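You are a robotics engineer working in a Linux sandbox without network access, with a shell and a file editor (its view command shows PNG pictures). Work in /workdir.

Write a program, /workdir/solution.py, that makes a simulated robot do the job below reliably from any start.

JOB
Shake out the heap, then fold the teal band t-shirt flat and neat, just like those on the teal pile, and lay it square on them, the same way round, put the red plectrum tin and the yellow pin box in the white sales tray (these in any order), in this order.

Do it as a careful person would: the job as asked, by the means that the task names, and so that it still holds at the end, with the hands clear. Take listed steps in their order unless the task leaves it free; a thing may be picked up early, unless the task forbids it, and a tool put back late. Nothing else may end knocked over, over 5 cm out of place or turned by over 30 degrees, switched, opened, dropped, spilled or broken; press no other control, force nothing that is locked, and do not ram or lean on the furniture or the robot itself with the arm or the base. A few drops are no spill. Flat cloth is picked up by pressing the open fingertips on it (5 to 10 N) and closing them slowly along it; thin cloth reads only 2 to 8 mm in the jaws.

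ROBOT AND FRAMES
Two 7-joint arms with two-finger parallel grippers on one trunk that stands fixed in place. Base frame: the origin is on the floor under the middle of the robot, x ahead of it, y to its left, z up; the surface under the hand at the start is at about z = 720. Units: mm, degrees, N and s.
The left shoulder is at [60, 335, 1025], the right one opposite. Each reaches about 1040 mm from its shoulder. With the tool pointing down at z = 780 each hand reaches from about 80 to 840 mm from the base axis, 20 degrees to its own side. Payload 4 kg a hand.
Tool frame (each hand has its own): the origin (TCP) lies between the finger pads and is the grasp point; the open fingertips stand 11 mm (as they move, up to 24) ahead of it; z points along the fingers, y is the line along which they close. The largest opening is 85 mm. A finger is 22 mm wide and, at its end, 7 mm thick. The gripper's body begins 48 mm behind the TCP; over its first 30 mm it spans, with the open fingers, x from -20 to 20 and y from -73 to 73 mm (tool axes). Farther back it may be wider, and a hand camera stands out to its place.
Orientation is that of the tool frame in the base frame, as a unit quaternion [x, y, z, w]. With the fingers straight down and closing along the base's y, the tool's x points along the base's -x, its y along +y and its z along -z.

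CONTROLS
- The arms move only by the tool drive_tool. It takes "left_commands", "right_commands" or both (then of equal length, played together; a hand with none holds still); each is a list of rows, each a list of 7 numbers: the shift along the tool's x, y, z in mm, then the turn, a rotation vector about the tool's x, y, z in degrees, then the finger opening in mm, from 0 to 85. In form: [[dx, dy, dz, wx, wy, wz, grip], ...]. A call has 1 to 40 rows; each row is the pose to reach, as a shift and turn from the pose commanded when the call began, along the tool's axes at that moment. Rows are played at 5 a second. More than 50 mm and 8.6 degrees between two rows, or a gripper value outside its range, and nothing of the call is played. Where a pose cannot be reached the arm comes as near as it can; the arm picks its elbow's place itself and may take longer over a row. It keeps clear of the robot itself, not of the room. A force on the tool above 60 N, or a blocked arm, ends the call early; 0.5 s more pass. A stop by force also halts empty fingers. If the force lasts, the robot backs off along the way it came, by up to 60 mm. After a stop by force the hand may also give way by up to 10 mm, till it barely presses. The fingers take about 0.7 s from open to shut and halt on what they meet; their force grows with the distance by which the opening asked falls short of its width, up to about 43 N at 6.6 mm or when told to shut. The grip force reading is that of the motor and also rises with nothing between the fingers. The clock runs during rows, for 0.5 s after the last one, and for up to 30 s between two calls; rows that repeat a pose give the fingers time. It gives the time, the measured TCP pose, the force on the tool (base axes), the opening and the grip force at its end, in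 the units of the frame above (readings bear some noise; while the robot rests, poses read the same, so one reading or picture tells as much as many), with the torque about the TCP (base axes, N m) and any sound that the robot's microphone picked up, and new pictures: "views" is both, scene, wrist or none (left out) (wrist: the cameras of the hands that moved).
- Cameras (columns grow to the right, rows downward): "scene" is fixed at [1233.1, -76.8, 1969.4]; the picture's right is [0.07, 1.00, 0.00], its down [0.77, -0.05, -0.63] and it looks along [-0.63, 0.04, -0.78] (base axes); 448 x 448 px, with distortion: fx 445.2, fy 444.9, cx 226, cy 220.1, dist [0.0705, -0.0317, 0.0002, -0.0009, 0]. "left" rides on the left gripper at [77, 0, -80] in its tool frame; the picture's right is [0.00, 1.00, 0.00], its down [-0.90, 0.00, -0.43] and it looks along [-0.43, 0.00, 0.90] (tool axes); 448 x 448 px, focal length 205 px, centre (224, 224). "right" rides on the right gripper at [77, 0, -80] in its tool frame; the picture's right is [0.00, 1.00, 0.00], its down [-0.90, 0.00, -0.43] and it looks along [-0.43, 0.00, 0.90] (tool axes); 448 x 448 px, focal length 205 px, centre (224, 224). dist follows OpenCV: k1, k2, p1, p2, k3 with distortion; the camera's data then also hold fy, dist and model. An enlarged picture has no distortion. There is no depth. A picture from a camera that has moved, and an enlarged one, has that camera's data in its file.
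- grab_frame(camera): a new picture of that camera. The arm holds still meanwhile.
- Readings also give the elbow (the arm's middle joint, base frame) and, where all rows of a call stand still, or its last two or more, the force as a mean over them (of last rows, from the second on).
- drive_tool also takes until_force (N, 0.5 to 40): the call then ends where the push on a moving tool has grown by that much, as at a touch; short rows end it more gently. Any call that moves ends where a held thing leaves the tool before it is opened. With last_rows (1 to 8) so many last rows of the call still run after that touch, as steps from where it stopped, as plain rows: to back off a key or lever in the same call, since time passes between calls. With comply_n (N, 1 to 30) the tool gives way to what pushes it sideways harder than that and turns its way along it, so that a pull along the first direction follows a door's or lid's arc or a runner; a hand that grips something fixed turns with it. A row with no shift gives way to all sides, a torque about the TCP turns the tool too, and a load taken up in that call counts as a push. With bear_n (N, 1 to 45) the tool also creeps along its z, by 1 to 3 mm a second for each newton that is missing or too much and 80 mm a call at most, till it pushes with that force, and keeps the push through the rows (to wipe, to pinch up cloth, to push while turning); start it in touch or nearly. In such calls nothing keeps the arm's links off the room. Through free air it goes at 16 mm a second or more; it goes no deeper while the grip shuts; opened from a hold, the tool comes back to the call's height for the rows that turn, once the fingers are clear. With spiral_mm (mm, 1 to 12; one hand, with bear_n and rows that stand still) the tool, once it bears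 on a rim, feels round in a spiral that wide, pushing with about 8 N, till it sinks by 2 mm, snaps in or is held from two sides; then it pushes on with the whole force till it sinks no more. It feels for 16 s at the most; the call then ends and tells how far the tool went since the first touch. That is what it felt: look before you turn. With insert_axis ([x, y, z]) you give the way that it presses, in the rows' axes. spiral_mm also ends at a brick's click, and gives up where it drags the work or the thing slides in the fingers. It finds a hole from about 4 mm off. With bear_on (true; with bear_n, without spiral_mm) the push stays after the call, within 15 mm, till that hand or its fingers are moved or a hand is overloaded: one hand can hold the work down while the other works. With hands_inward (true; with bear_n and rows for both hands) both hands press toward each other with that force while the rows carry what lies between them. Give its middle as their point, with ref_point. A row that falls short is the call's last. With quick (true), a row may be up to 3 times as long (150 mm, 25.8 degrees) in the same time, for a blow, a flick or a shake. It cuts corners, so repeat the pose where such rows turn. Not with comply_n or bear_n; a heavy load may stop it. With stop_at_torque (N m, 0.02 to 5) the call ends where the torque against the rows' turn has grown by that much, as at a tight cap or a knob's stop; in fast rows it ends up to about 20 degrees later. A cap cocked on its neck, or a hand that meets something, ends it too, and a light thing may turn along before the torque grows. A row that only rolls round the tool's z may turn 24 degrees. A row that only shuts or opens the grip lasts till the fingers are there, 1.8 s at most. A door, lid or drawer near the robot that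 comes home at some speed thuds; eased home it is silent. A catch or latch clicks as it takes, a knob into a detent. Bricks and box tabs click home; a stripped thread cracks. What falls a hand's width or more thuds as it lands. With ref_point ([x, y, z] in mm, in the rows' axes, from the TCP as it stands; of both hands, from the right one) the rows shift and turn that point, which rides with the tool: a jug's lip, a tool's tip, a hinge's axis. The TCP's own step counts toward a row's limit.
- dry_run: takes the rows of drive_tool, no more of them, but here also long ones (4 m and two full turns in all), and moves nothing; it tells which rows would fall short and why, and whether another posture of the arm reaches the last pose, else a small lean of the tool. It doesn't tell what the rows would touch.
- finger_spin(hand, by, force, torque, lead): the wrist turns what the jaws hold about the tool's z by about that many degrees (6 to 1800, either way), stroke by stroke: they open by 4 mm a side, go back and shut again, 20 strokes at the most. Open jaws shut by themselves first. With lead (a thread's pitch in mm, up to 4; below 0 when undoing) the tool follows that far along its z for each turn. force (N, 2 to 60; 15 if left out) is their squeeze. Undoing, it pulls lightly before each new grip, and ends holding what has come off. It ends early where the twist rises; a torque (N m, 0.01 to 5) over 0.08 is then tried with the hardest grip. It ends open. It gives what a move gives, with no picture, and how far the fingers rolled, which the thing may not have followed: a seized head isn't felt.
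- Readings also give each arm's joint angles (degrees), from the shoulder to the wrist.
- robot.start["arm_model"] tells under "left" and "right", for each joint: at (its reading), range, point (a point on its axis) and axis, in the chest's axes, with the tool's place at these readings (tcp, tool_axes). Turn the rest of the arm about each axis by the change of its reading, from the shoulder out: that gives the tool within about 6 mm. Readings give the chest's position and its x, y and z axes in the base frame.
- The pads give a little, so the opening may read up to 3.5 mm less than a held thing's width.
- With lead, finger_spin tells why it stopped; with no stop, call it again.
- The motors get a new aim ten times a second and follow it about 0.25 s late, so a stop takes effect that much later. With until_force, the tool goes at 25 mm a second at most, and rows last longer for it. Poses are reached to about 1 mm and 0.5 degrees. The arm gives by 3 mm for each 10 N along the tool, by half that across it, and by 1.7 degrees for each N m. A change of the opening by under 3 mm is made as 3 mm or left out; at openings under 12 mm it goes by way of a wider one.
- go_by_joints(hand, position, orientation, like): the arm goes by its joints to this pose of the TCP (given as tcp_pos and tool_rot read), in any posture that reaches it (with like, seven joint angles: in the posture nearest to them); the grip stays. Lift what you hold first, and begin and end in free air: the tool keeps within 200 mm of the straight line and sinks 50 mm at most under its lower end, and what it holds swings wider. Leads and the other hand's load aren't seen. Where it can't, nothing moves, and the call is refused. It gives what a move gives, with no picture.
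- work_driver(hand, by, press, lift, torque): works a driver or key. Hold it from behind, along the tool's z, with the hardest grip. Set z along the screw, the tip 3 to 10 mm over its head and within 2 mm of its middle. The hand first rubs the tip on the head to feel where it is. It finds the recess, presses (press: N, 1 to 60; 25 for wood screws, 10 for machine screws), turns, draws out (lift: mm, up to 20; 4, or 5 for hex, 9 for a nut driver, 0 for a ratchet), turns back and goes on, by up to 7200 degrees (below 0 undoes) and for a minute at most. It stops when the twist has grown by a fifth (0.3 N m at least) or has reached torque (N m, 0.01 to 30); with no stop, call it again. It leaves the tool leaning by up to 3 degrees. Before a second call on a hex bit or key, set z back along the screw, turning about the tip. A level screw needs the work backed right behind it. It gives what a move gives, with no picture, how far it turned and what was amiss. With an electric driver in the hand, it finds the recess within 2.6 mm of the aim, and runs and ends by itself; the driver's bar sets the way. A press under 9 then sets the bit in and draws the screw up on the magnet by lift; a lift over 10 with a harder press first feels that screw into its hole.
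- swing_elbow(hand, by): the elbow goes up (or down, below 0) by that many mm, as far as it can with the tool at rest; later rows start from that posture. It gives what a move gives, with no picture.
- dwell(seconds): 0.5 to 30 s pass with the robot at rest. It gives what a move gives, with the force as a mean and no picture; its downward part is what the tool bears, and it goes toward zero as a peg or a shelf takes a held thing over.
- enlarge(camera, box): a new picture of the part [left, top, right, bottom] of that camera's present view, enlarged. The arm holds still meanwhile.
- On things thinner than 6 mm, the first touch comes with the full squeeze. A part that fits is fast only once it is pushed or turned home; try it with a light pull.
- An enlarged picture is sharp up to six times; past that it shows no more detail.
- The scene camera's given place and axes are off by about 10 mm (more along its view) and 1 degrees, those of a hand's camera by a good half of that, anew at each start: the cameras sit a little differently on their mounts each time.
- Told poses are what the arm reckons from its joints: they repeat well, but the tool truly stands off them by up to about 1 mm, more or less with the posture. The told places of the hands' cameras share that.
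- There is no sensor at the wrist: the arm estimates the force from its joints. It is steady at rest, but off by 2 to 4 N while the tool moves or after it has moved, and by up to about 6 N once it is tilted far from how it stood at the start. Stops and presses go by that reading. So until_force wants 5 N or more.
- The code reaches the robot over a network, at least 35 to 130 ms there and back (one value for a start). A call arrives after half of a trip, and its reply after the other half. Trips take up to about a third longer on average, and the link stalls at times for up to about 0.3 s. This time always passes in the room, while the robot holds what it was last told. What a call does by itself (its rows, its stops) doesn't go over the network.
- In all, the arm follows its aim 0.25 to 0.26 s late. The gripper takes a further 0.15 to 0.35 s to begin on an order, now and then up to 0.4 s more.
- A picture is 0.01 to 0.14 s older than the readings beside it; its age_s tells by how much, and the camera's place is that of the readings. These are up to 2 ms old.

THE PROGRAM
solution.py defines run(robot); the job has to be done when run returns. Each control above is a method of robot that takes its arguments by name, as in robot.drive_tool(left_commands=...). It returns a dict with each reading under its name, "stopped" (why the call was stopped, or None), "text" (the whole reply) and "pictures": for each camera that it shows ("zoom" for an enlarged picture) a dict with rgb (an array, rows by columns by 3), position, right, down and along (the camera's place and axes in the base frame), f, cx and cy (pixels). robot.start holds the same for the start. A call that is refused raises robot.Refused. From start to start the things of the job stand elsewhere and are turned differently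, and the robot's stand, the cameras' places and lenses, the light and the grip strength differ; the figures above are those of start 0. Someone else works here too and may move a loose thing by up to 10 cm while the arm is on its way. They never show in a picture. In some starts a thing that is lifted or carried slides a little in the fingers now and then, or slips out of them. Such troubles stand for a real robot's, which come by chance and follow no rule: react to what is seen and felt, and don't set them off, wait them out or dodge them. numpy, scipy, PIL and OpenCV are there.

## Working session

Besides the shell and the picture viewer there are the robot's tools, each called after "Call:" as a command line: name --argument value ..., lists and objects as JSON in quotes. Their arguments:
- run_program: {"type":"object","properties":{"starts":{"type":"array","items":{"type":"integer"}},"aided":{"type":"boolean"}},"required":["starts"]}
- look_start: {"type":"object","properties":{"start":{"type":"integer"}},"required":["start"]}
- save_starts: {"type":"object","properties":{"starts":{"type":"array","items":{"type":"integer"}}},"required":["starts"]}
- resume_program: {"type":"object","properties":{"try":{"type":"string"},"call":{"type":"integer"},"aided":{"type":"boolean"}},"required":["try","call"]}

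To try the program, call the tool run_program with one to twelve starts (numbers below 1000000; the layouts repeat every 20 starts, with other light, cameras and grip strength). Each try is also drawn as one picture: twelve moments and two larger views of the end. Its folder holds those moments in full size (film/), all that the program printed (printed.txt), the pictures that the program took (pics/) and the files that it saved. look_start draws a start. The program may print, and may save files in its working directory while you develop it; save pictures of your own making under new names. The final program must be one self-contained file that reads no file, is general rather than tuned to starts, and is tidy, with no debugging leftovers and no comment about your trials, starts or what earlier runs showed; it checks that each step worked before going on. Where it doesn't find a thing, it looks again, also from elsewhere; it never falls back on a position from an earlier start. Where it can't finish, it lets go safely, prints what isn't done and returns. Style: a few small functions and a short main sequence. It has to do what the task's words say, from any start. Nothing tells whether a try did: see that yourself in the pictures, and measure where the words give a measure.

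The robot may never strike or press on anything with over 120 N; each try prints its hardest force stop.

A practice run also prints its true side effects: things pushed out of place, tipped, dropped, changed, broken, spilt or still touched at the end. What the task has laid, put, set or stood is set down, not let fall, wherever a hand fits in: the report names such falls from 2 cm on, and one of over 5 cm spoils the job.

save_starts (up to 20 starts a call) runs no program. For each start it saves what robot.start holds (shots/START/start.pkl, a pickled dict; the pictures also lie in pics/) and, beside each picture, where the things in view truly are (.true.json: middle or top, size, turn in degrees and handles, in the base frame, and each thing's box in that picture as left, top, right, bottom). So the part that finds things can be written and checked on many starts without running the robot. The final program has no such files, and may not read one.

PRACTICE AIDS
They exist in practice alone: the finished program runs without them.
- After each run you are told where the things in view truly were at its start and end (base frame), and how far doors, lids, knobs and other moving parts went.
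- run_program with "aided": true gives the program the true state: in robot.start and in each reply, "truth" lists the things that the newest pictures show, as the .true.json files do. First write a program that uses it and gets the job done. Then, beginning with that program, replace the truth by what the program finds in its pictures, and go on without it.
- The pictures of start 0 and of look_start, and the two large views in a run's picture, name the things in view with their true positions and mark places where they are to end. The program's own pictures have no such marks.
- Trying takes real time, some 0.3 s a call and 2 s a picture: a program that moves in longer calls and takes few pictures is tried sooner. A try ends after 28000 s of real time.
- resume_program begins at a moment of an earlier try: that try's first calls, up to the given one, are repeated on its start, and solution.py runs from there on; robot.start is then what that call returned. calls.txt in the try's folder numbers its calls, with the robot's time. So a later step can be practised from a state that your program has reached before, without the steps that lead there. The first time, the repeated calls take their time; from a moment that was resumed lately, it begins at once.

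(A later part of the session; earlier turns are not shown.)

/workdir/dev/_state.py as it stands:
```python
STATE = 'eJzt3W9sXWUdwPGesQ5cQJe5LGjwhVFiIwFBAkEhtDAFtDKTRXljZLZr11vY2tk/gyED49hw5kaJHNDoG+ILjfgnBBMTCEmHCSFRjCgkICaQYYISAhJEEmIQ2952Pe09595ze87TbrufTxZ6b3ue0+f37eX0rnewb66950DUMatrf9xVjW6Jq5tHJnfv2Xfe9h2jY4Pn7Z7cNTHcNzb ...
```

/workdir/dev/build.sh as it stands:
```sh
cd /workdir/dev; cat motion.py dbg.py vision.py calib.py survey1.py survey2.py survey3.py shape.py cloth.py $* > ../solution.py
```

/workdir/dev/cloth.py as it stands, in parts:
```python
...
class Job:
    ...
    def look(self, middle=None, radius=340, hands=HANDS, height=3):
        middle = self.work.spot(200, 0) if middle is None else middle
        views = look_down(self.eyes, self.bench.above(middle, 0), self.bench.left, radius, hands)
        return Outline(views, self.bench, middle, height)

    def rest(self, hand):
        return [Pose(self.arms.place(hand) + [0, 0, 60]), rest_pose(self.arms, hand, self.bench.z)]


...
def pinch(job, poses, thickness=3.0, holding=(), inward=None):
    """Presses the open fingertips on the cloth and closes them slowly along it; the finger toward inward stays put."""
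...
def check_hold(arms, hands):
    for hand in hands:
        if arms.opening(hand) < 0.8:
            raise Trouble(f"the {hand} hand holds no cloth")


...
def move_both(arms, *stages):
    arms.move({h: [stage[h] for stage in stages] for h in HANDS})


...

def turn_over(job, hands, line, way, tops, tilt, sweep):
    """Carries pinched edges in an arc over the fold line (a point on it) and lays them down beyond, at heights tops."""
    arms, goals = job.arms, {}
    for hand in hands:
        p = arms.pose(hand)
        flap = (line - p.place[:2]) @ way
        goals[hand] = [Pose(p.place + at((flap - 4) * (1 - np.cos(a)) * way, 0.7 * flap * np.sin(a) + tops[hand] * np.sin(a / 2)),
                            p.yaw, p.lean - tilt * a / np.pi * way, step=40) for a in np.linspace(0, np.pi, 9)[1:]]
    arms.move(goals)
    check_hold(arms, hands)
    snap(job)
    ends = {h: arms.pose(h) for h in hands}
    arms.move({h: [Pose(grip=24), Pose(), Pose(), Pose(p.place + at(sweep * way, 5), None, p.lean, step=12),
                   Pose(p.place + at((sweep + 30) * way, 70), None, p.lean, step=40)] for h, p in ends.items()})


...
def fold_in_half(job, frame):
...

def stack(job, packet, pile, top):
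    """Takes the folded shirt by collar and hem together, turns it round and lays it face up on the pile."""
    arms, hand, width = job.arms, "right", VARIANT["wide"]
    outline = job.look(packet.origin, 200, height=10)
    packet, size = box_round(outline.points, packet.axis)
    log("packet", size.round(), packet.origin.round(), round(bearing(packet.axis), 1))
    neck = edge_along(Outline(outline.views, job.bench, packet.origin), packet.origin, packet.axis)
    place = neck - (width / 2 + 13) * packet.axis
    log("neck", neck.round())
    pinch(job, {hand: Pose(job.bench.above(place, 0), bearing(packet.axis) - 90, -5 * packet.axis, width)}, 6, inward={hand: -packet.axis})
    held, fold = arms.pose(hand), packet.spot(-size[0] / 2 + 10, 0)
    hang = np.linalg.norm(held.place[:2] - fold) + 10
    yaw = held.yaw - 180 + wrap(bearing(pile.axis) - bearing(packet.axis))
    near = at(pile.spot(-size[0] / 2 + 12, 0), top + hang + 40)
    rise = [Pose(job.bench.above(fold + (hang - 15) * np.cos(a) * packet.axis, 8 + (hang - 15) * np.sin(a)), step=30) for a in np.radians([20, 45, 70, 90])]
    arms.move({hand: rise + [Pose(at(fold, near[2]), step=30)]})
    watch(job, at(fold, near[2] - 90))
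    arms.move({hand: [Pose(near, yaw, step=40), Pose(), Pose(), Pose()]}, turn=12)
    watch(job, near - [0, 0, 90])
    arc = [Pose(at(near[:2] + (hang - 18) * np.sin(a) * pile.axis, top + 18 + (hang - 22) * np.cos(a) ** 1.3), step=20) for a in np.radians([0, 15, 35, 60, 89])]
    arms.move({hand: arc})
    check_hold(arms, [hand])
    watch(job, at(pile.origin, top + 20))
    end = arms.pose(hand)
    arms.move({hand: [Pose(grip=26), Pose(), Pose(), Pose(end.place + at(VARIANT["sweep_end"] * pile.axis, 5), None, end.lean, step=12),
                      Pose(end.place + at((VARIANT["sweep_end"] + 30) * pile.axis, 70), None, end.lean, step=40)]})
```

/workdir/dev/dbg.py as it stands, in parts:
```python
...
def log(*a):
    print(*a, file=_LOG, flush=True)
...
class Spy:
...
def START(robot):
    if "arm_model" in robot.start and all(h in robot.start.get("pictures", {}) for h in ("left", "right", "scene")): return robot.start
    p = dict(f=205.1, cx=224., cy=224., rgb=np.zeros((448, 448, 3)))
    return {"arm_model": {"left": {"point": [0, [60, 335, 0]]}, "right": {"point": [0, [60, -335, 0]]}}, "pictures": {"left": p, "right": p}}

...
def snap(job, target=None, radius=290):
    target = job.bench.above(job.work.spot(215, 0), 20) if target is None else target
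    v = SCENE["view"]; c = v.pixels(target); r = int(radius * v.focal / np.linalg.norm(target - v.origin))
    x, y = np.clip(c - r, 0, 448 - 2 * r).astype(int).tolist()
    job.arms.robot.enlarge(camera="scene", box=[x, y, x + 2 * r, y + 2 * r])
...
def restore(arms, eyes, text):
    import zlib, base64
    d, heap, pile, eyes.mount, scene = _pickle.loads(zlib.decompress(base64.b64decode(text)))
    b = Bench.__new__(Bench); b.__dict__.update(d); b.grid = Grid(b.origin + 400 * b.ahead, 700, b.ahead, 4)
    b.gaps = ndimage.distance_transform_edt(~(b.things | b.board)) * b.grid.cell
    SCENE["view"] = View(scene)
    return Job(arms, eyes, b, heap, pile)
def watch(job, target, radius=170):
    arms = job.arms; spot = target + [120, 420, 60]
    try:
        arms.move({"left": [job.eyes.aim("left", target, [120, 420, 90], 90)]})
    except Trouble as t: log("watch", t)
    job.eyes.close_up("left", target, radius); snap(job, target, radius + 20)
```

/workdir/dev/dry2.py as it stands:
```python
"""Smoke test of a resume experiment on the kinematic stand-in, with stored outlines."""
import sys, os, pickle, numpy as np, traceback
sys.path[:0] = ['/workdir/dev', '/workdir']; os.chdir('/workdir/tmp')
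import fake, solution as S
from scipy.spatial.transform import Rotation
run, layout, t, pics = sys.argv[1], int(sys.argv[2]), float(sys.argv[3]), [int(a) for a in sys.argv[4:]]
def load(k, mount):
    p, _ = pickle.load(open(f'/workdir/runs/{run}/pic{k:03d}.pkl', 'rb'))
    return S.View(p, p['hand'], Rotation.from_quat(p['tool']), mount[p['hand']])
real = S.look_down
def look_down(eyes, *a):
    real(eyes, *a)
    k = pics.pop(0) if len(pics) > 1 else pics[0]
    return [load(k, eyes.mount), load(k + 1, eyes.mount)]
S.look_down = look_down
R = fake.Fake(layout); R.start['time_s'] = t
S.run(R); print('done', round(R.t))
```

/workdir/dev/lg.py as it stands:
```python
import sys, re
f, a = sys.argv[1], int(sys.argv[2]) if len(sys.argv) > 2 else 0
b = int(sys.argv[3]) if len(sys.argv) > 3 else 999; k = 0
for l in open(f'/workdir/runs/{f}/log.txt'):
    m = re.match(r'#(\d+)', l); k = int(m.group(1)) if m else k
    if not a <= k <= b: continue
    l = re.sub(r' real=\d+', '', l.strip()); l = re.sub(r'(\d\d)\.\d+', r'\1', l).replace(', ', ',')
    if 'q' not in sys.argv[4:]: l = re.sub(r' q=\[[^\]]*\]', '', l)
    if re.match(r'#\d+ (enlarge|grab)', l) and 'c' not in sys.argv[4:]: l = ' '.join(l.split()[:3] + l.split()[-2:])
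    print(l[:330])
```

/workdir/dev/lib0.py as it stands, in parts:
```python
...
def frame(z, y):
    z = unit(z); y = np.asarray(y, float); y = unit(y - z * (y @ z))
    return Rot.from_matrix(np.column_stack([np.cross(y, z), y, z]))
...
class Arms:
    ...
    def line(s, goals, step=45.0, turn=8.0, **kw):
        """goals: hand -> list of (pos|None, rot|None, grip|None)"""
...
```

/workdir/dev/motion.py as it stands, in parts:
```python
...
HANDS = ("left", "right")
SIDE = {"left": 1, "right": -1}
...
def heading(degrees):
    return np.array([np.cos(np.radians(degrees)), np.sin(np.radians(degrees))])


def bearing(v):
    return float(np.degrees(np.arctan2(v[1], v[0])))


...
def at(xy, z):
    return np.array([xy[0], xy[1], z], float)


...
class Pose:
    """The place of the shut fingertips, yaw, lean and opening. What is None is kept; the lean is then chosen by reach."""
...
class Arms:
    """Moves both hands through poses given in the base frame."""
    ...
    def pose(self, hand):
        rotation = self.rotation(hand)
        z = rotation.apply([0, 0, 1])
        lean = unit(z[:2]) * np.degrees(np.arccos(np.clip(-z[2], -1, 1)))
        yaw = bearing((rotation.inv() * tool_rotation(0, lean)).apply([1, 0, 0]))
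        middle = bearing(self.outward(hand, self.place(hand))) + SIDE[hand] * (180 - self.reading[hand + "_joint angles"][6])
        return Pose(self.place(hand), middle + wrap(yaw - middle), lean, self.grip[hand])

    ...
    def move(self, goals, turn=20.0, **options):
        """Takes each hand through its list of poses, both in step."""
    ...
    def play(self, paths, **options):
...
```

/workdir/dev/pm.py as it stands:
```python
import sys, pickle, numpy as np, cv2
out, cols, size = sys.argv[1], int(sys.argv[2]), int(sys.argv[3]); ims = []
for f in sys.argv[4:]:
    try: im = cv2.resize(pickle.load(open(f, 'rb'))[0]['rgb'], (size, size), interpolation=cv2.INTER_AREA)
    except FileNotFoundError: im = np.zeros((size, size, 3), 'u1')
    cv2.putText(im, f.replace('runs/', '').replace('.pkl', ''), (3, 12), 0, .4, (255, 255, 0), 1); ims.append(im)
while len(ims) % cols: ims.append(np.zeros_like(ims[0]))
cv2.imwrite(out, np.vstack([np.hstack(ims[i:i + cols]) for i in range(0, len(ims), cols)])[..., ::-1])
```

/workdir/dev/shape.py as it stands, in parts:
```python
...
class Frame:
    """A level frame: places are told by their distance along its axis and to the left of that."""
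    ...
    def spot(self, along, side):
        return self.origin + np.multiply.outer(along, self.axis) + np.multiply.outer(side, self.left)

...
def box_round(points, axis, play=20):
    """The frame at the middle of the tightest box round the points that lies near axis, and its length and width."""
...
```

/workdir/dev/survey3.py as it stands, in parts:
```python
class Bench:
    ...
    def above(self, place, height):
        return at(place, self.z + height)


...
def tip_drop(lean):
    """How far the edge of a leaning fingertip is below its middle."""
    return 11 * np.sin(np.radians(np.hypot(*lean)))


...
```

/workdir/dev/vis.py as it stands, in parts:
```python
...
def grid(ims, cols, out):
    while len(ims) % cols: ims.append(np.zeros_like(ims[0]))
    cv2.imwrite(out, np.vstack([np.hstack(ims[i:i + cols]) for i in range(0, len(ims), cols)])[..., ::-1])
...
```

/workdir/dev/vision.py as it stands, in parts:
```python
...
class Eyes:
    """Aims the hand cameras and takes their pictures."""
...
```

View /workdir/v/b.png

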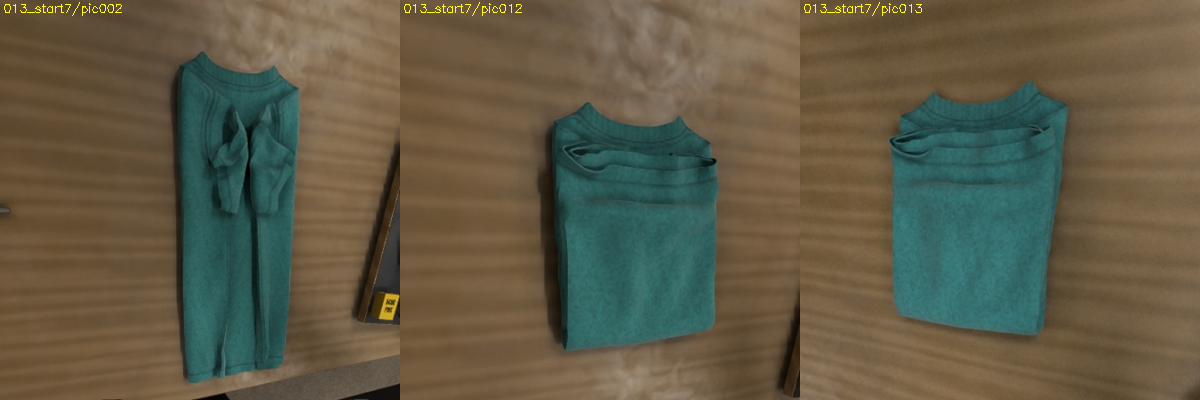

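```bash
cd /workdir; python3 - <<'E'
import pickle
s=pickle.load(open('shots/0/start.pkl','rb')); print(s['arm_model']['left']['range'], s['arm_model']['right']['range'])
import re
t=open('dev/cloth.py').read()
i=t.index('def stack(job')
t=t[:i]+'''def find_packet(job, guess):
    outline = job.look(guess.origin, 200, height=10)
    packet, size = box_round(outline.points, guess.axis)
    log("packet", size.round(), packet.origin.round(), round(bearing(packet.axis), 1))
    return packet, size


def turn_packet(job, packet):
    """Turns the folded shirt face up, like a page, by its right edge."""
    arms, width = job.arms, VARIANT["wide"]
    packet, size = find_packet(job, packet)
    side = -(size[1] / 2 + 10 - width / 2)
    poses = {}
    for hand, along, splay, yaw in (("right", size[0] / 2 - 52, -8, -180), ("left", 28 - size[0] / 2, 14, 0)):
        lean = splay * packet.axis + 12 * packet.left
        poses[hand] = Pose(job.bench.above(packet.spot(along, side), tip_drop(lean)), bearing(packet.axis) + yaw, lean, width)
    pinch(job, poses, 10, inward={h: packet.left for h in HANDS})
    snap(job)
    pull = 90
    arms.move({h: [Pose(arms.place(h) - at(pull * packet.left, -8), p.yaw, p.lean, step=25)] for h, p in poses.items()})
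    hinge = packet.spot(0, size[1] / 2 - pull - 10)
    turn_over(job, HANDS, hinge, packet.left, {h: 6 for h in HANDS}, 50, 35, 0.92)
    return Frame(hinge + (size[1] / 2 - 10) * packet.left, packet.axis)


def stack(job, packet, pile, top):
    """Takes the folded shirt by both sides near the collar and lays it on the pile."""
    arms, width = job.arms, VARIANT["wide"]
    packet, size = find_packet(job, packet)
    along, poses = size[0] / 2 - 52, {}
    for hand in HANDS:
        lean = -15 * SIDE[hand] * packet.left + 10 * packet.axis
        place = packet.spot(along, SIDE[hand] * (size[1] / 2 + 10 - width / 2))
        poses[hand] = Pose(job.bench.above(place, tip_drop(lean)), bearing(packet.axis) + 180 * SIDE[hand], lean, width)
    pinch(job, poses, 10, inward={h: -SIDE[h] * packet.left for h in HANDS})
    half, hang = np.linalg.norm(arms.place("left") - arms.place("right")) / 2 + 3, along + size[0] / 2
    log("half", half, "hang", hang)

    def both(frame, along, z, pitch, step=30):
        return {h: Pose(at(frame.spot(along, SIDE[h] * half), z), bearing(frame.axis) + 180 * SIDE[h],
                        pitch * frame.axis - 15 * SIDE[h] * frame.left, step=step) for h in HANDS}

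    fold, high = -size[0] / 2, top + hang + 45
    move_both(arms, *[both(packet, fold + hang * np.cos(a), job.bench.z + 12 + (hang - 10) * np.sin(a), 10 + 25 * a) for a in np.radians([20, 45, 70, 90])],
              both(packet, fold, high, 50))
    snap(job, at(packet.spot(fold, 0), high - 90), 200)
    move_both(arms, both(pile, fold + 5, high, 50, 45), *[both(pile, fold + 5, high, 50)] * 2)
    snap(job, at(pile.spot(fold, 0), high - 90), 200)
    move_both(arms, *[both(pile, fold + 5 + (hang - 5) * np.sin(a), top + 14 + (hang - 20) * np.cos(a) ** 1.3, 50 - 18 * a, 20) for a in np.radians([0, 15, 35, 60, 89])])
    check_hold(arms, HANDS)
    snap(job, at(pile.origin, top), 200)
    ends = {h: arms.pose(h) for h in HANDS}
    arms.move({h: [Pose(grip=26), Pose(), Pose(), Pose(p.place + at(25 * SIDE[h] * pile.left, 8), None, p.lean, step=12),
                   Pose(p.place + at(50 * SIDE[h] * pile.left, 70), None, p.lean, step=40)] for h, p in ends.items()})
'''
t=t.replace('def turn_over(job, hands, line, way, tops, tilt, sweep):','def turn_over(job, hands, line, way, tops, tilt, sweep, arch=0.7):').replace('0.7 * flap * np.sin(a)','arch * flap * np.sin(a)')
open('dev/cloth.py','w').write(t)
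E
cat > dev/e7.py <<'E'
VARIANT = dict(across=1, width=32, tilt=20, sweep=25, hem_width=40, hem_tilt=20, hem_sweep=30, wide=46, sweep_end=40)
def run(robot):
    robot = Spy(robot); arms = Arms(robot); eyes = Eyes(arms); job = restore(arms, eyes, STATE)
    log("clock", _time.strftime("%X"), robot.start["time_s"])
    pile = Frame([546, -391], heading(-10))
    try:
        packet = fold_in_half(job, Frame([738, 27], heading(1)))
        packet = turn_packet(job, packet)
        stack(job, packet, pile, 810)
        look_down(eyes, at(pile.origin, 830), pile.left, 190, ["right"])
        watch(job, at(pile.origin, 820))
    except Trouble as trouble:
        log("TROUBLE", trouble); print(trouble)
        arms.move({h: [Pose(grip=60), Pose(arms.place(h) + [0, 0, 100])] for h in HANDS}); job.look()
    try:
        arms.move({h: job.rest(h) for h in HANDS})
        yaw = bearing(pile.axis) - 90
        arms.move({"right": [Pose(at(pile.spot(-46, -200), 880), yaw, None, 85), Pose(at(pile.spot(-46, -200), 718))]})
        p = arms.pose("right")
        r = arms.play({"right": [Pose(p.place + at(10 * k * pile.left, 0), p.yaw, p.lean, 85) for k in range(1, 11)]}, until_force=35)
        arms.move({"right": [Pose(p.place), Pose(p.place + [0, 0, 150])]})
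    except Trouble as trouble:
        log("TROUBLE", trouble); print(trouble)
    log("clock", _time.strftime("%X"))
E
sh dev/build.sh _state.py e7.py; cp runs/013_start7/pic012.pkl runs/008_start7/pic912.pkl; cp runs/013_start7/pic013.pkl runs/008_start7/pic913.pkl; python3 dev/dry2.py 008_start7 7 158 80 912; grep -v enlarge tmp/log.txt | cut -c1-220; grep -i board runs/013_start7/printed.txt | head; python3 - <<'E'
import json
for x in json.load(open('/workdir/shots/7/pics/000_scene.true.json'))['things']: print({k:v for k,v in x.items() if k!='box'})
E
```

```text
[[-175.0, 175.0], [-126.0, 126.0], [-175.0, 175.0], [2.0, 145.0], [-175.0, 175.0], [-117.0, 117.0], [-175.0, 175.0]] [[-175.0, 175.0], [-126.0, 126.0], [-175.0, 175.0], [2.0, 145.0], [-175.0, 175.0], [-117.0, 117.0], [-175.0, 175.0]]
done 71
clock 01:40:08 158.0
#1 t=2.8 real=0 n=11 l [472.2, 163.7, 1079.2] F[0.0, 0.0, 0.0] o=85.0 q=[0, 0, 0, 0, 0, 0, -43] r [470.1, -115.7, 1079.2] F[0.0, 0.0, 0.0] o=85.0 q=[0, 0, 0, 0, 0, 0, -55] 
strip [429. 173.] [-216.   -5.] -3.0
#4 t=4.6 real=0 n=6 l [323.6, 91.0, 751.6] F[0.0, 0.0, 0.0] o=40.0 q=[0, 0, 0, 0, 0, 0, -153] r [320.0, -41.3, 751.6] F[0.0, 0.0, 0.0] o=40.0 q=[0, 0, 0, 0, 0, 0, -167] 
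#5 t=5.8 real=0 n=3 l [323.6, 91.0, 751.6] F[0.0, 0.0, 0.0] o=40.0 q=[0, 0, 0, 0, 0, 0, -153] r [320.0, -41.3, 751.6] F[0.0, 0.0, 0.0] o=40.0 q=[0, 0, 0, 0, 0, 0, -167] 
#6 t=7.0 real=0 n=3 l [323.6, 91.0, 751.6] F[0.0, 0.0, 0.0] o=40.0 q=[0, 0, 0, 0, 0, 0, -153] r [320.0, -41.3, 751.6] F[0.0, 0.0, 0.0] o=40.0 q=[0, 0, 0, 0, 0, 0, -167] 
#7 t=8.2 real=0 n=3 l [323.6, 91.0, 751.6] F[0.0, 0.0, 0.0] o=40.0 q=[0, 0, 0, 0, 0, 0, -153] r [320.0, -41.3, 751.6] F[0.0, 0.0, 0.0] o=40.0 q=[0, 0, 0, 0, 0, 0, -167] 
#8 t=10.6 real=0 n=9 l [341.6, 90.4, 751.6] F[0.0, 0.0, 0.0] o=3.0 q=[0, 0, 0, 0, 0, 0, -151] r [338.0, -41.9, 751.6] F[0.0, 0.0, 0.0] o=3.0 q=[0, 0, 0, 0, 0, 0, -165] 
#9 t=11.6 real=0 n=2 l [311.6, 91.4, 757.6] F[0.0, 0.0, 0.0] o=3.0 q=[0, 0, 0, 0, 0, 0, -154] r [308.0, -40.9, 757.6] F[0.0, 0.0, 0.0] o=3.0 q=[0, 0, 0, 0, 0, 0, -169] 
#10 t=15.4 real=0 n=16 l [656.1, 79.9, 774.5] F[0.0, 0.0, 0.0] o=3.0 q=[0, 0, 0, 0, 0, 0, -135] r [650.9, -53.3, 774.4] F[0.0, 0.0, 0.0] o=3.0 q=[0, 0, 0, 0, 0, 0, -146] 
#12 t=17.6 real=0 n=8 l [711.5, 79.7, 844.8] F[0.0, 0.0, 0.0] o=24.0 q=[0, 0, 0, 0, 0, 0, -131] r [706.8, -57.2, 844.6] F[0.0, 0.0, 0.0] o=24.0 q=[0, 0, 0, 0, 0, 0, -142] 
#13 t=19.6 real=0 n=7 l [533.6, 151.1, 1018.0] F[0.0, 0.0, 0.0] o=85.0 q=[0, 0, 0, 0, 0, 0, -42] r [531.5, -119.8, 1018.0] F[0.0, 0.0, 0.0] o=85.0 q=[0, 0, 0, 0, 0, 0, -52] 
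packet [220. 173.] [598.  12.] -1.0
#16 t=22.4 real=1 n=11 l [508.8, -64.6, 755.8] F[0.0, 0.0, 0.0] o=46.0 q=[0, 0, 0, 0, 0, 0, 121] r [658.1, -67.3, 755.5] F[0.0, 0.0, 0.0] o=46.0 q=[0, 0, 0, 0, 0, 0, -54] 
#17 t=23.6 real=1 n=3 l [508.8, -64.6, 755.8] F[0.0, 0.0, 0.0] o=46.0 q=[0, 0, 0, 0, 0, 0, 121] r [658.1, -67.3, 755.5] F[0.0, 0.0, 0.0] o=46.0 q=[0, 0, 0, 0, 0, 0, -54] 
#18 t=24.8 real=1 n=3 l [508.8, -64.6, 755.8] F[0.0, 0.0, 0.0] o=46.0 q=[0, 0, 0, 0, 0, 0, 121] r [658.1, -67.3, 755.5] F[0.0, 0.0, 0.0] o=46.0 q=[0, 0, 0, 0, 0, 0, -54] 
#19 t=26.0 real=1 n=3 l [508.8, -64.6, 755.8] F[0.0, 0.0, 0.0] o=46.0 q=[0, 0, 0, 0, 0, 0, 121] r [658.1, -67.3, 755.5] F[0.0, 0.0, 0.0] o=46.0 q=[0, 0, 0, 0, 0, 0, -54] 
#20 t=28.4 real=1 n=9 l [509.2, -43.6, 755.8] F[0.0, 0.0, 0.0] o=3.0 q=[0, 0, 0, 0, 0, 0, 123] r [658.5, -46.3, 755.5] F[0.0, 0.0, 0.0] o=3.0 q=[0, 0, 0, 0, 0, 0, -56] 
#22 t=29.8 real=1 n=4 l [507.6, -133.6, 763.8] F[0.0, 0.0, 0.0] o=3.0 q=[0, 0, 0, 0, 0, 0, 117] r [656.9, -136.3, 763.5] F[0.0, 0.0, 0.0] o=3.0 q=[0, 0, 0, 0, 0, 0, -49] 
#23 t=33.6 real=1 n=16 l [512.7, 136.7, 765.3] F[0.0, 0.0, 0.0] o=3.0 q=[0, 0, 0, 0, 0, 0, 133] r [648.7, 125.2, 767.6] F[0.0, 0.0, 0.0] o=3.0 q=[0, 0, 0, 0, 0, 0, -70] 
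#25 t=35.8 real=1 n=8 l [513.8, 201.7, 835.3] F[0.0, 0.0, 0.0] o=24.0 q=[0, 0, 0, 0, 0, 0, 141] r [647.0, 187.5, 836.6] F[0.0, 0.0, 0.0] o=24.0 q=[0, 0, 0, 0, 0, 0, -76] 
#26 t=39.0 real=1 n=13 l [533.2, 211.9, 1018.0] F[0.0, 0.0, 0.0] o=85.0 q=[0, 0, 0, 0, 0, 0, -38] r [531.1, -59.1, 1018.0] F[0.0, 0.0, 0.0] o=85.0 q=[0, 0, 0, 0, 0, 0, -70] 
packet [220. 174.] [599.  13.] -0.5
#29 t=40.4 real=1 n=4 l [653.4, 92.3, 755.7] F[0.0, 0.0, 0.0] o=46.0 q=[0, 0, 0, 0, 0, 0, -45] r [652.0, -67.6, 755.7] F[0.0, 0.0, 0.0] o=46.0 q=[0, 0, 0, 0, 0, 0, -63] 
#30 t=41.6 real=1 n=3 l [653.4, 92.3, 755.7] F[0.0, 0.0, 0.0] o=46.0 q=[0, 0, 0, 0, 0, 0, -45] r [652.0, -67.6, 755.7] F[0.0, 0.0, 0.0] o=46.0 q=[0, 0, 0, 0, 0, 0, -63] 
#31 t=42.8 real=1 n=3 l [653.4, 92.3, 755.7] F[0.0, 0.0, 0.0] o=46.0 q=[0, 0, 0, 0, 0, 0, -45] r [652.0, -67.6, 755.7] F[0.0, 0.0, 0.0] o=46.0 q=[0, 0, 0, 0, 0, 0, -63] 
#32 t=44.0 real=1 n=3 l [653.4, 92.3, 755.7] F[0.0, 0.0, 0.0] o=46.0 q=[0, 0, 0, 0, 0, 0, -45] r [652.0, -67.6, 755.7] F[0.0, 0.0, 0.0] o=46.0 q=[0, 0, 0, 0, 0, 0, -63] 
#33 t=46.4 real=1 n=9 l [653.2, 71.3, 755.7] F[0.0, 0.0, 0.0] o=3.0 q=[0, 0, 0, 0, 0, 0, -46] r [652.2, -46.6, 755.7] F[0.0, 0.0, 0.0] o=3.0 q=[0, 0, 0, 0, 0, 0, -64] 
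half 55.772096575279534 hang 168.4025581484767
#34 t=50.0 real=1 n=15 l [470.8, 75.2, 1038.1] F[0.0, 0.0, 0.0] o=3.0 q=[0, 0, 0, 0, 0, 0, -50] r [469.7, -47.3, 1038.1] F[0.0, 0.0, 0.0] o=3.0 q=[0, 0, 0, 0, 0, 0, -68] 
#36 t=52.8 real=1 n=11 l [435.1, -309.3, 1038.1] F[0.0, 0.0, 0.0] o=3.0 q=[0, 0, 0, 0, 0, 0, -71] r [414.9, -430.3, 1039.3] F[0.0, 0.0, 0.0] o=3.0 q=[0, 0, 0, 0, 0, 0, -25] 
#38 t=56.8 real=1 n=17 l [604.1, -337.2, 845.2] F[0.0, 0.0, 0.0] o=3.0 q=[0, 0, 0, 0, 0, 0, -66] r [583.8, -460.4, 846.2] F[0.0, 0.0, 0.0] o=3.0 q=[0, 0, 0, 0, 0, 0, -30] 
#40 t=59.0 real=1 n=8 l [612.8, -288.0, 915.2] F[0.0, 0.0, 0.0] o=26.0 q=[0, 0, 0, 0, 0, 0, -64] r [575.1, -509.6, 916.2] F[0.0, 0.0, 0.0] o=26.0 q=[0, 0, 0, 0, 0, 0, -24] 
#41 t=60.4 real=1 n=4 r [480.3, -379.4, 1112.2] F[0.0, 0.0, 0.0] o=85.0 q=[0, 0, 0, 0, 0, 0, -37] 
#43 t=62.2 real=1 n=6 l [628.6, -37.0, 829.0] F[0.0, 0.0, 0.0] o=85.0 q=[0, 0, 0, 0, 0, 0, 13] 
#46 t=65.0 real=1 n=11 l [435.3, 454.1, 1123.3] F[0.0, 0.0, 0.0] o=85.0 q=[0, 0, 0, 0, 0, 0, -43] r [434.7, -453.9, 1123.3] F[0.0, 0.0, 0.0] o=85.0 q=[0, 0, 0, 0, 0, 0, -33] 
#47 t=67.0 real=1 n=7 r [466.0, -580.0, 742.0] F[0.0, 0.0, 0.0] o=85.0 q=[0, 0, 0, 0, 0, 0, 78] 
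#48 t=69.6 real=1 n=10 r [483.4, -481.5, 742.0] F[0.0, 0.0, 0.0] o=85.0 q=[0, 0, 0, 0, 0, 0, 66] 
#49 t=70.8 real=1 n=3 r [466.0, -580.0, 892.0] F[0.0, 0.0, 0.0] o=85.0 q=[0, 0, 0, 0, 0, 0, 78] 
clock 01:40:08
{'name': 'teal band t-shirt', 'centre': [388.0, 468.0, 751.0], 'corners': [[502.0, 466.0, 724.0], [413.0, 576.0, 722.0], [294.0, 431.0, 727.0], [375.0, 363.0, 731.0]], 'top_z': 827.0, 'own_corners': [[390.0, 400.0, 722.0], [386.0, 459.0, 721.0], [486.0, 501.0, 721.0], [313.0, 414.0, 721.0]], 'lies_open': 0.21, 'neck': [398.0, 568.0, 722.0]}
{'name': 'red plectrum tin', 'centre': [387.0, -318.0, 758.0], 'size': [42.0, 42.0, 20.0], 'yaw': -101.0, 'tilt': 0, 'foot_top_z': [748.0, 768.0]}
{'name': 'tray', 'top': [375.0, -422.0, 752.0], 'size': [124.0, 69.0], 'yaw': -101.0}
{'name': 'yellow pin box', 'centre': [402.0, -252.0, 759.0], 'size': [34.0, 46.0, 22.0], 'yaw': -101.0, 'tilt': 0, 'foot_top_z': [748.0, 770.0]}
{'name': 'folded teal t-shirt', 'centre': [546.0, -391.0, 800.0], 'size': [189.0, 229.0, 21.0], 'yaw': -100.0, 'tilt': 0, 'foot_top_z': [790.0, 810.0]}
{'name': 'folded teal t-shirt', 'centre': [552.0, -395.0, 779.0], 'size': [189.0, 229.0, 21.0], 'yaw': -99.0, 'tilt': 0, 'foot_top_z': [766.0, 791.0]}
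{'name': 'folded teal t-shirt', 'centre': [545.0, -399.0, 758.0], 'size': [189.0, 229.0, 21.0], 'yaw': -102.0, 'tilt': 0, 'foot_top_z': [746.0, 770.0]}
{'name': 'black merch board', 'centre': [502.0, -382.0, 734.0], 'size': [270.0, 320.0, 28.0], 'yaw': -101.0, 'tilt': 0, 'foot_top_z': [720.0, 748.0]}
{'name': 'blue lead plug', 'centre': [570.0, 347.0, 727.0], 'size': [14.0, 14.0, 34.0], 'yaw': -178.0, 'tilt': 90, 'foot_top_z': [720.0, 734.0]}
{'name': 'white sales tray', 'centre': [375.0, -422.0, 756.0], 'size': [130.0, 75.0, 16.0], 'yaw': -101.0, 'tilt': 0, 'foot_top_z': [748.0, 764.0]}
{'name': 'blue lead plug', 'centre': [640.0, 347.0, 727.0], 'size': [14.0, 14.0, 34.0], 'yaw': -1.0, 'tilt': 90, 'foot_top_z': [720.0, 734.0]}
{'name': 'red lead plug', 'centre': [720.0, 347.0, 727.0], 'size': [14.0, 14.0, 34.0], 'yaw': -1.0, 'tilt': 90, 'foot_top_z': [720.0, 734.0]}
{'name': 'red lead plug', 'centre': [780.0, 347.0, 727.0], 'size': [14.0, 14.0, 34.0], 'yaw': -178.0, 'tilt': 90, 'foot_top_z': [720.0, 734.0]}
{'name': 'blue jack lead', 'centre': [606.0, 500.0, 724.0], 'corners': [[640.0, 373.0, 727.0], [631.0, 601.0, 723.0], [581.0, 599.0, 723.0], [570.0, 373.0, 727.0]], 'top_z': 727.0}
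```

Call:
resume_program --try "008_start7" --call 79 --aided true

```text
start 7: the program ran to its end; ended at 242 s after 43 calls; force stops 0; side effects: none; picture: runs/014_start7/film.png
truly, at the start (base frame, mm): teal band t-shirt middle [388.0, 468.0, 751.0], its own corners (two of the hem, then the upper outer ends) [[390.0, 400.0, 722.0], [386.0, 459.0, 721.0], [486.0, 501.0, 721.0], [313.0, 414.0, 721.0]], the middle of its top edge [398.0, 568.0, 722.0], 21% lying open; red plectrum tin middle [387.0, -318.0, 758.0], turned -101.0 degrees; tray top [375.0, -422.0, 752.0], turned -101.0 degrees; yellow pin box middle [402.0, -252.0, 759.0], turned -101.0 degrees; folded teal t-shirt middle [546.0, -391.0, 800.0], turned -100.0 degrees; folded teal t-shirt middle [552.0, -395.0, 779.0], turned -99.0 degrees; folded teal t-shirt middle [545.0, -399.0, 758.0], turned -102.0 degrees; black merch board middle [502.0, -382.0, 734.0], turned -101.0 degrees; blue lead plug middle [570.0, 347.0, 727.0], turned -178.0 degrees; white sales tray middle [375.0, -422.0, 756.0], turned -101.0 degrees; blue lead plug middle [640.0, 347.0, 727.0], turned -1.0 degrees; red lead plug middle [720.0, 347.0, 727.0], turned -1.0 degrees; red lead plug middle [780.0, 347.0, 727.0], turned -178.0 degrees; blue jack lead middle [606.0, 500.0, 724.0]
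truly, at the end (base frame, mm): teal band t-shirt middle [542.0, -359.0, 824.0], its own corners (two of the hem, then the upper outer ends) [[641.0, -336.0, 816.0], [623.0, -426.0, 826.0], [548.0, -413.0, 829.0], [579.0, -302.0, 828.0]], the middle of its top edge [649.0, -402.0, 812.0], 27% lying open; red plectrum tin middle [391.0, -284.0, 758.0], turned -100.0 degrees; tray top [381.0, -387.0, 752.0], turned -100.0 degrees; yellow pin box middle [406.0, -218.0, 759.0], turned -100.0 degrees; white sales tray middle [381.0, -387.0, 756.0], turned -100.0 degrees; folded teal t-shirt middle [552.0, -355.0, 800.0], turned -101.0 degrees; folded teal t-shirt middle [558.0, -358.0, 779.0], turned -99.0 degrees; folded teal t-shirt middle [551.0, -362.0, 758.0], turned -102.0 degrees; black merch board middle [508.0, -346.0, 734.0], turned -101.0 degrees; polishing cloth middle [384.0, -871.0, 740.0], its own corners [[412.0, -888.0, 724.0], [467.0, -933.0, 722.0], [382.0, -826.0, 721.0], [295.0, -781.0, 721.0]], 22% lying open; badge die slide middle [809.0, -690.0, 742.0], slid to 0.0 (shut 0.0, open 100.0); badge tray middle [620.0, -910.0, 732.0], turned -90.0 degrees; pin badge middle [647.0, -910.0, 727.0], turned -96.0 degrees; blue lead plug middle [570.0, 347.0, 727.0], turned -178.0 degrees; blue jack lead middle [606.0, 500.0, 724.0]
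truly, parts that move: badge die slide slides from 0 (shut) to 100 (open) mm: 0 at the start, 0 to 0 on the way, 0 at the end
```

```bash
cd /workdir; python3 dev/lg.py 014_start7 10 50; ls runs/014_start7/*.pkl | xargs -n1 basename | tr '\n' ' '; rm -f v/b.png; python3 dev/pm.py v/b.png 4 330 $(ls runs/014_start7/pic*.pkl | tail -n +5)
```

```text
#10 t=175 n=8 l [712,77,838] F[-0.9,0.6,-1.6] o=24 r [704,-56,838] F[-0.5,0.3,-0.5] o=23
#11 t=178 n=7 l [532,150,1019] F[-0.1,1.6,-2.6] o=85 r [530,-119,1018] F[0.0,-0.8,0.9] o=85
#12 enlarge left 0.28 764
#13 enlarge right 0.28 764
packet [221. 174.] [596.  17.] -1.5
#14 t=182 n=11 l [504,-61,756] F[-0.9,1.3,-3.7] o=46 r [655,-63,753] F[0.0,0.4,-1.3] o=46
#15 t=183 n=3 l [507,-60,748] F[-1.8,2.0,6.0] o=46 r [655,-62,749] F[-0.4,-1.8,6.0] o=46
#16 t=185 n=9 l [510,-39,751] F[0.1,-1.2,8.1] o=7.5 r [656,-42,752] F[0.0,-3.5,7.6] o=7.5
#17 enlarge scene 0.24 763
#18 t=187 n=4 l [507,-127,753] F[0.5,4.1,0.8] o=7.2 r [652,-129,756] F[-0.2,-0.4,3.1] o=7.2
#19 t=191 n=16 l [513,138,754] F[1.1,-0.4,1.2] o=6.7 r [647,125,760] F[-2.3,0.0,4.9] o=7.2
#20 enlarge scene 0.21 767
#21 t=195 n=8 l [515,204,824] F[-0.5,0.0,-3.0] o=24 r [645,186,826] F[-0.2,1.7,-0.5] o=24
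#22 t=199 n=12 l [533,218,1017] F[1.1,1.0,-2.6] o=85 r [530,-56,1016] F[0.0,-1.8,0.9] o=85
#23 enlarge left 0.26 767
#24 enlarge right 0.26 767
packet [212. 185.] [600.  99.] -1.5
#25 t=201 n=4 l [651,182,756] F[-0.4,0.9,-3.0] o=46 r [647,12,756] F[0.6,1.3,0.7] o=46
#26 t=202 n=3 l [653,180,749] F[-4.2,3.1,6.5] o=46 r [649,15,750] F[-1.3,-1.1,5.3] o=46
#27 t=205 n=9 l [654,158,749] F[0.4,3.5,6.5] o=6.7 r [652,35,753] F[-0.2,-3.5,6.5] o=8.4
half 58 hang 159
#28 t=210 n=15 l [478,165,1023] F[-0.1,1.2,-3.7] o=6.1 r [474,40,1023] F[-1.4,2.0,-0.1] o=8.1
#29 enlarge scene 0.14 1056
#30 t=217 n=13 l [437,-307,1027] F[-0.5,2.4,-3.4] o=6.1 r [418,-433,1028] F[0.2,0.1,0.2] o=8.1
#31 enlarge scene 0.15 1058
#32 t=221 n=16 l [599,-334,846] F[-0.1,1.8,-0.3] o=6.1 r [578,-462,848] F[-1.1,0.8,2.9] o=8.1
#33 enlarge scene 0.23 855
#34 t=223 n=8 l [608,-285,914] F[1.2,0.4,-3.4] o=26 r [569,-511,917] F[0.5,1.0,0.4] o=26
#35 t=225 n=4 r [480,-379,1111] F[-0.3,-0.1,-1.0] o=85
#36 enlarge right 0.28 849
#37 t=228 n=6 l [620,-151,873] F[0.5,-1.1,-0.9] o=85 left hand out of reach,approached as far as the arm can: row 4 (row 4: joint 7 at its end (1 is at the shoulder); short by 37 mm and 13 degrees)
watch the left hand fell short of [623. -60. 827.]
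#38 enlarge left 0.28 849
#39 enlarge scene 0.28 849
#40 t=232 n=10 l [438,454,1123] F[-0.4,0.1,-1.2] o=85 r [436,-453,1123] F[-0.2,-0.5,1.3] o=85
#41 t=235 n=7 r [465,-580,741] F[-1.4,0.3,-1.9] o=85
#42 t=240 n=10 r [481,-488,742] F[-4.7,-8.9,7.7] o=85
#43 t=241 n=3 r [468,-573,890] F[0.1,0.8,-0.5] o=85
clock 01:49:01
pic002.pkl pic003.pkl pic009.pkl pic012.pkl pic013.pkl pic017.pkl pic020.pkl pic023.pkl pic024.pkl pic029.pkl pic031.pkl pic033.pkl pic036.pkl pic038.pkl pic039.pkl 
```

View /workdir/v/b.png

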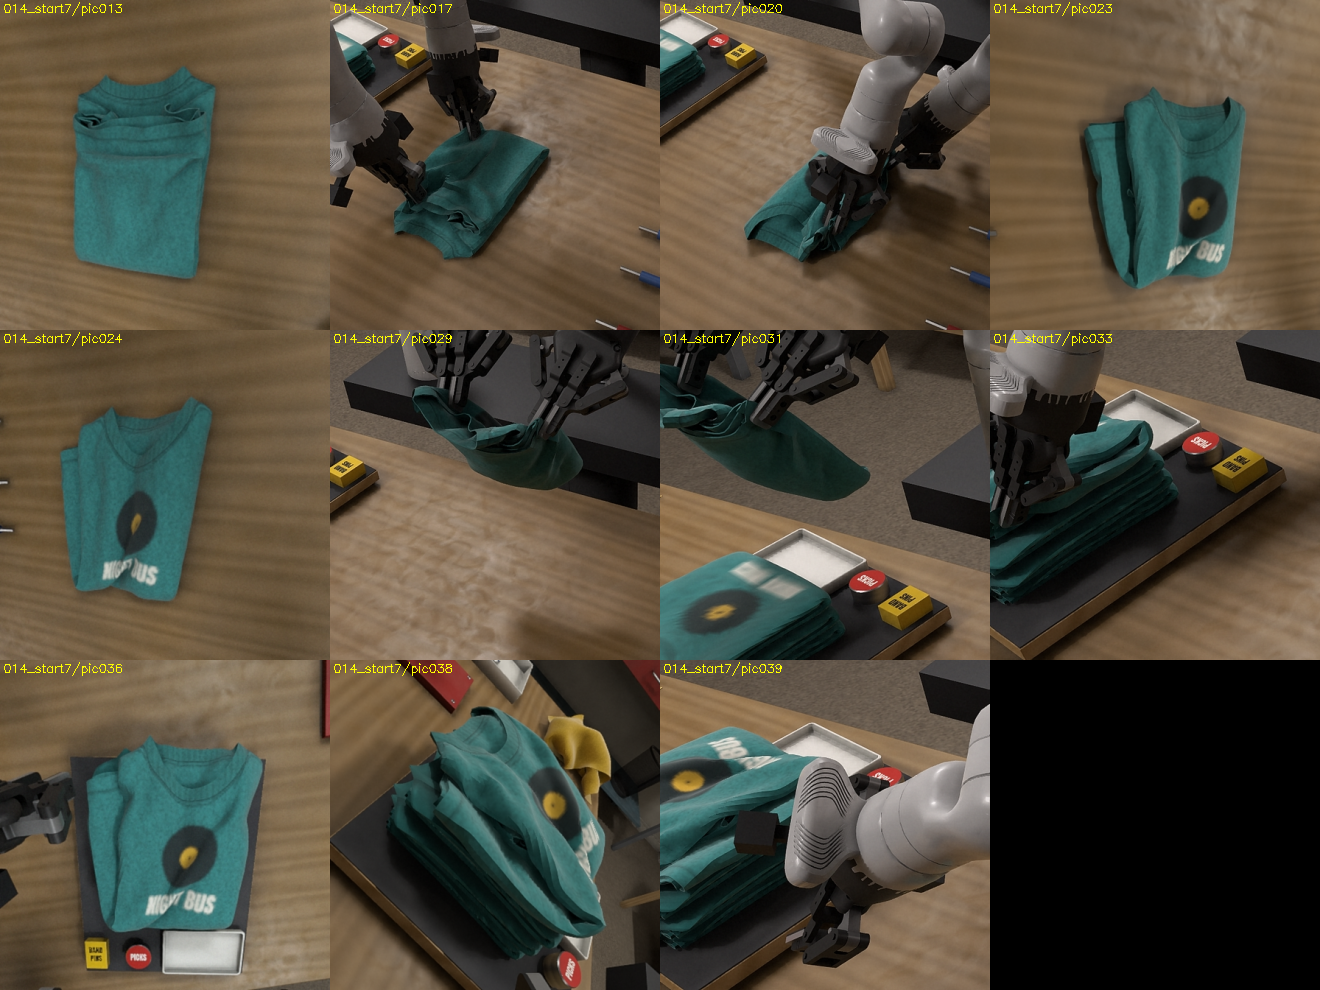

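```bash
cd /workdir; cat > dev/ortho.py <<'E'
import sys, pickle, numpy as np, cv2
sys.path.insert(0, '/workdir/dev'); import vis
out, cols, half, cell = sys.argv[1], int(sys.argv[2]), float(sys.argv[3]), float(sys.argv[4]); ims = []
for f in sys.argv[5:]:
    try: p, t = pickle.load(open(f, 'rb'))
    except FileNotFoundError: ims.append(np.zeros((int(np.ceil(2*half/cell)),)*2+(3,), 'u1')); continue
    c = t['centre']; im = vis.top(p, c, half, cell, c[2]).copy()
    for k, q in enumerate(t['own_corners'] + [t['neck']]):
        px = (int((c[1] + half - q[1]) / cell), int((c[0] + half - q[0]) / cell))
        cv2.circle(im, px, 2, (255, 0, 255), -1); cv2.putText(im, '0123n'[k], (px[0] + 4, px[1]), 0, .4, (255, 255, 0), 1)
    cv2.putText(im, f.replace('runs/', '').replace('.pkl', '') + f" top {t['top_z']}", (3, 12), 0, .4, (255, 255, 255), 1)
    cv2.line(im, (5, len(im) - 6), (5 + int(50 / cell), len(im) - 6), (255, 255, 255), 1); ims.append(im)
vis.grid(ims, cols, out)
E
rm -f v/b.png; python3 dev/ortho.py v/b.png 3 150 0.7 runs/014_start7/pic0{12,13,23,24,36}.pkl; python3 dev/lg.py 014_start7 10 40 c | grep enlarge; python3 - <<'E'
import cv2,pickle,numpy as np
a=cv2.imread('/workdir/v/b.png'); p=pickle.load(open('/workdir/runs/014_start7/pic020.pkl','rb'))[0]['rgb'][...,::-1]
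n=a.shape[0]//2; a[n:,2*n:]=cv2.resize(p,(n,n)); cv2.imwrite('/workdir/v/b.png',a)
E
```

```text
#12 enlarge left [[680,-31,740],[677,42,747],[603,53,741],[615,-59,733]] [707,14,722] 0.28 764
#13 enlarge right [[680,-31,740],[677,42,747],[603,53,741],[615,-59,733]] [707,14,722] 0.28 764
#17 enlarge scene [[680,-30,724],[679,40,745],[603,51,741],[617,-45,741]] [706,12,722] 0.24 763
#20 enlarge scene [[687,111,730],[686,44,738],[605,39,739],[622,124,738]] [706,62,723] 0.21 767
#23 enlarge left [[685,128,734],[686,48,738],[605,41,740],[619,155,737]] [703,70,722] 0.26 767
#24 enlarge right [[685,128,734],[686,48,738],[605,41,740],[619,155,737]] [703,70,722] 0.26 767
#29 enlarge scene [[533,134,1015],[521,59,1022],[463,47,974],[473,146,977]] [553,76,1022] 0.14 1056
#31 enlarge scene [[488,-347,1019],[467,-420,1025],[406,-423,980],[431,-326,981]] [500,-407,1025] 0.15 1058
#33 enlarge scene [[634,-376,816],[620,-446,827],[546,-445,822],[573,-337,824]] [645,-433,814] 0.23 855
#36 enlarge right [[635,-374,816],[619,-464,825],[543,-454,829],[573,-340,828]] [644,-440,812] 0.28 849
#38 enlarge left [[635,-374,816],[619,-464,825],[543,-454,829],[573,-340,828]] [644,-440,812] 0.28 849
#39 enlarge scene [[635,-374,816],[619,-464,825],[543,-454,829],[573,-340,828]] [644,-440,812] 0.28 849
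```

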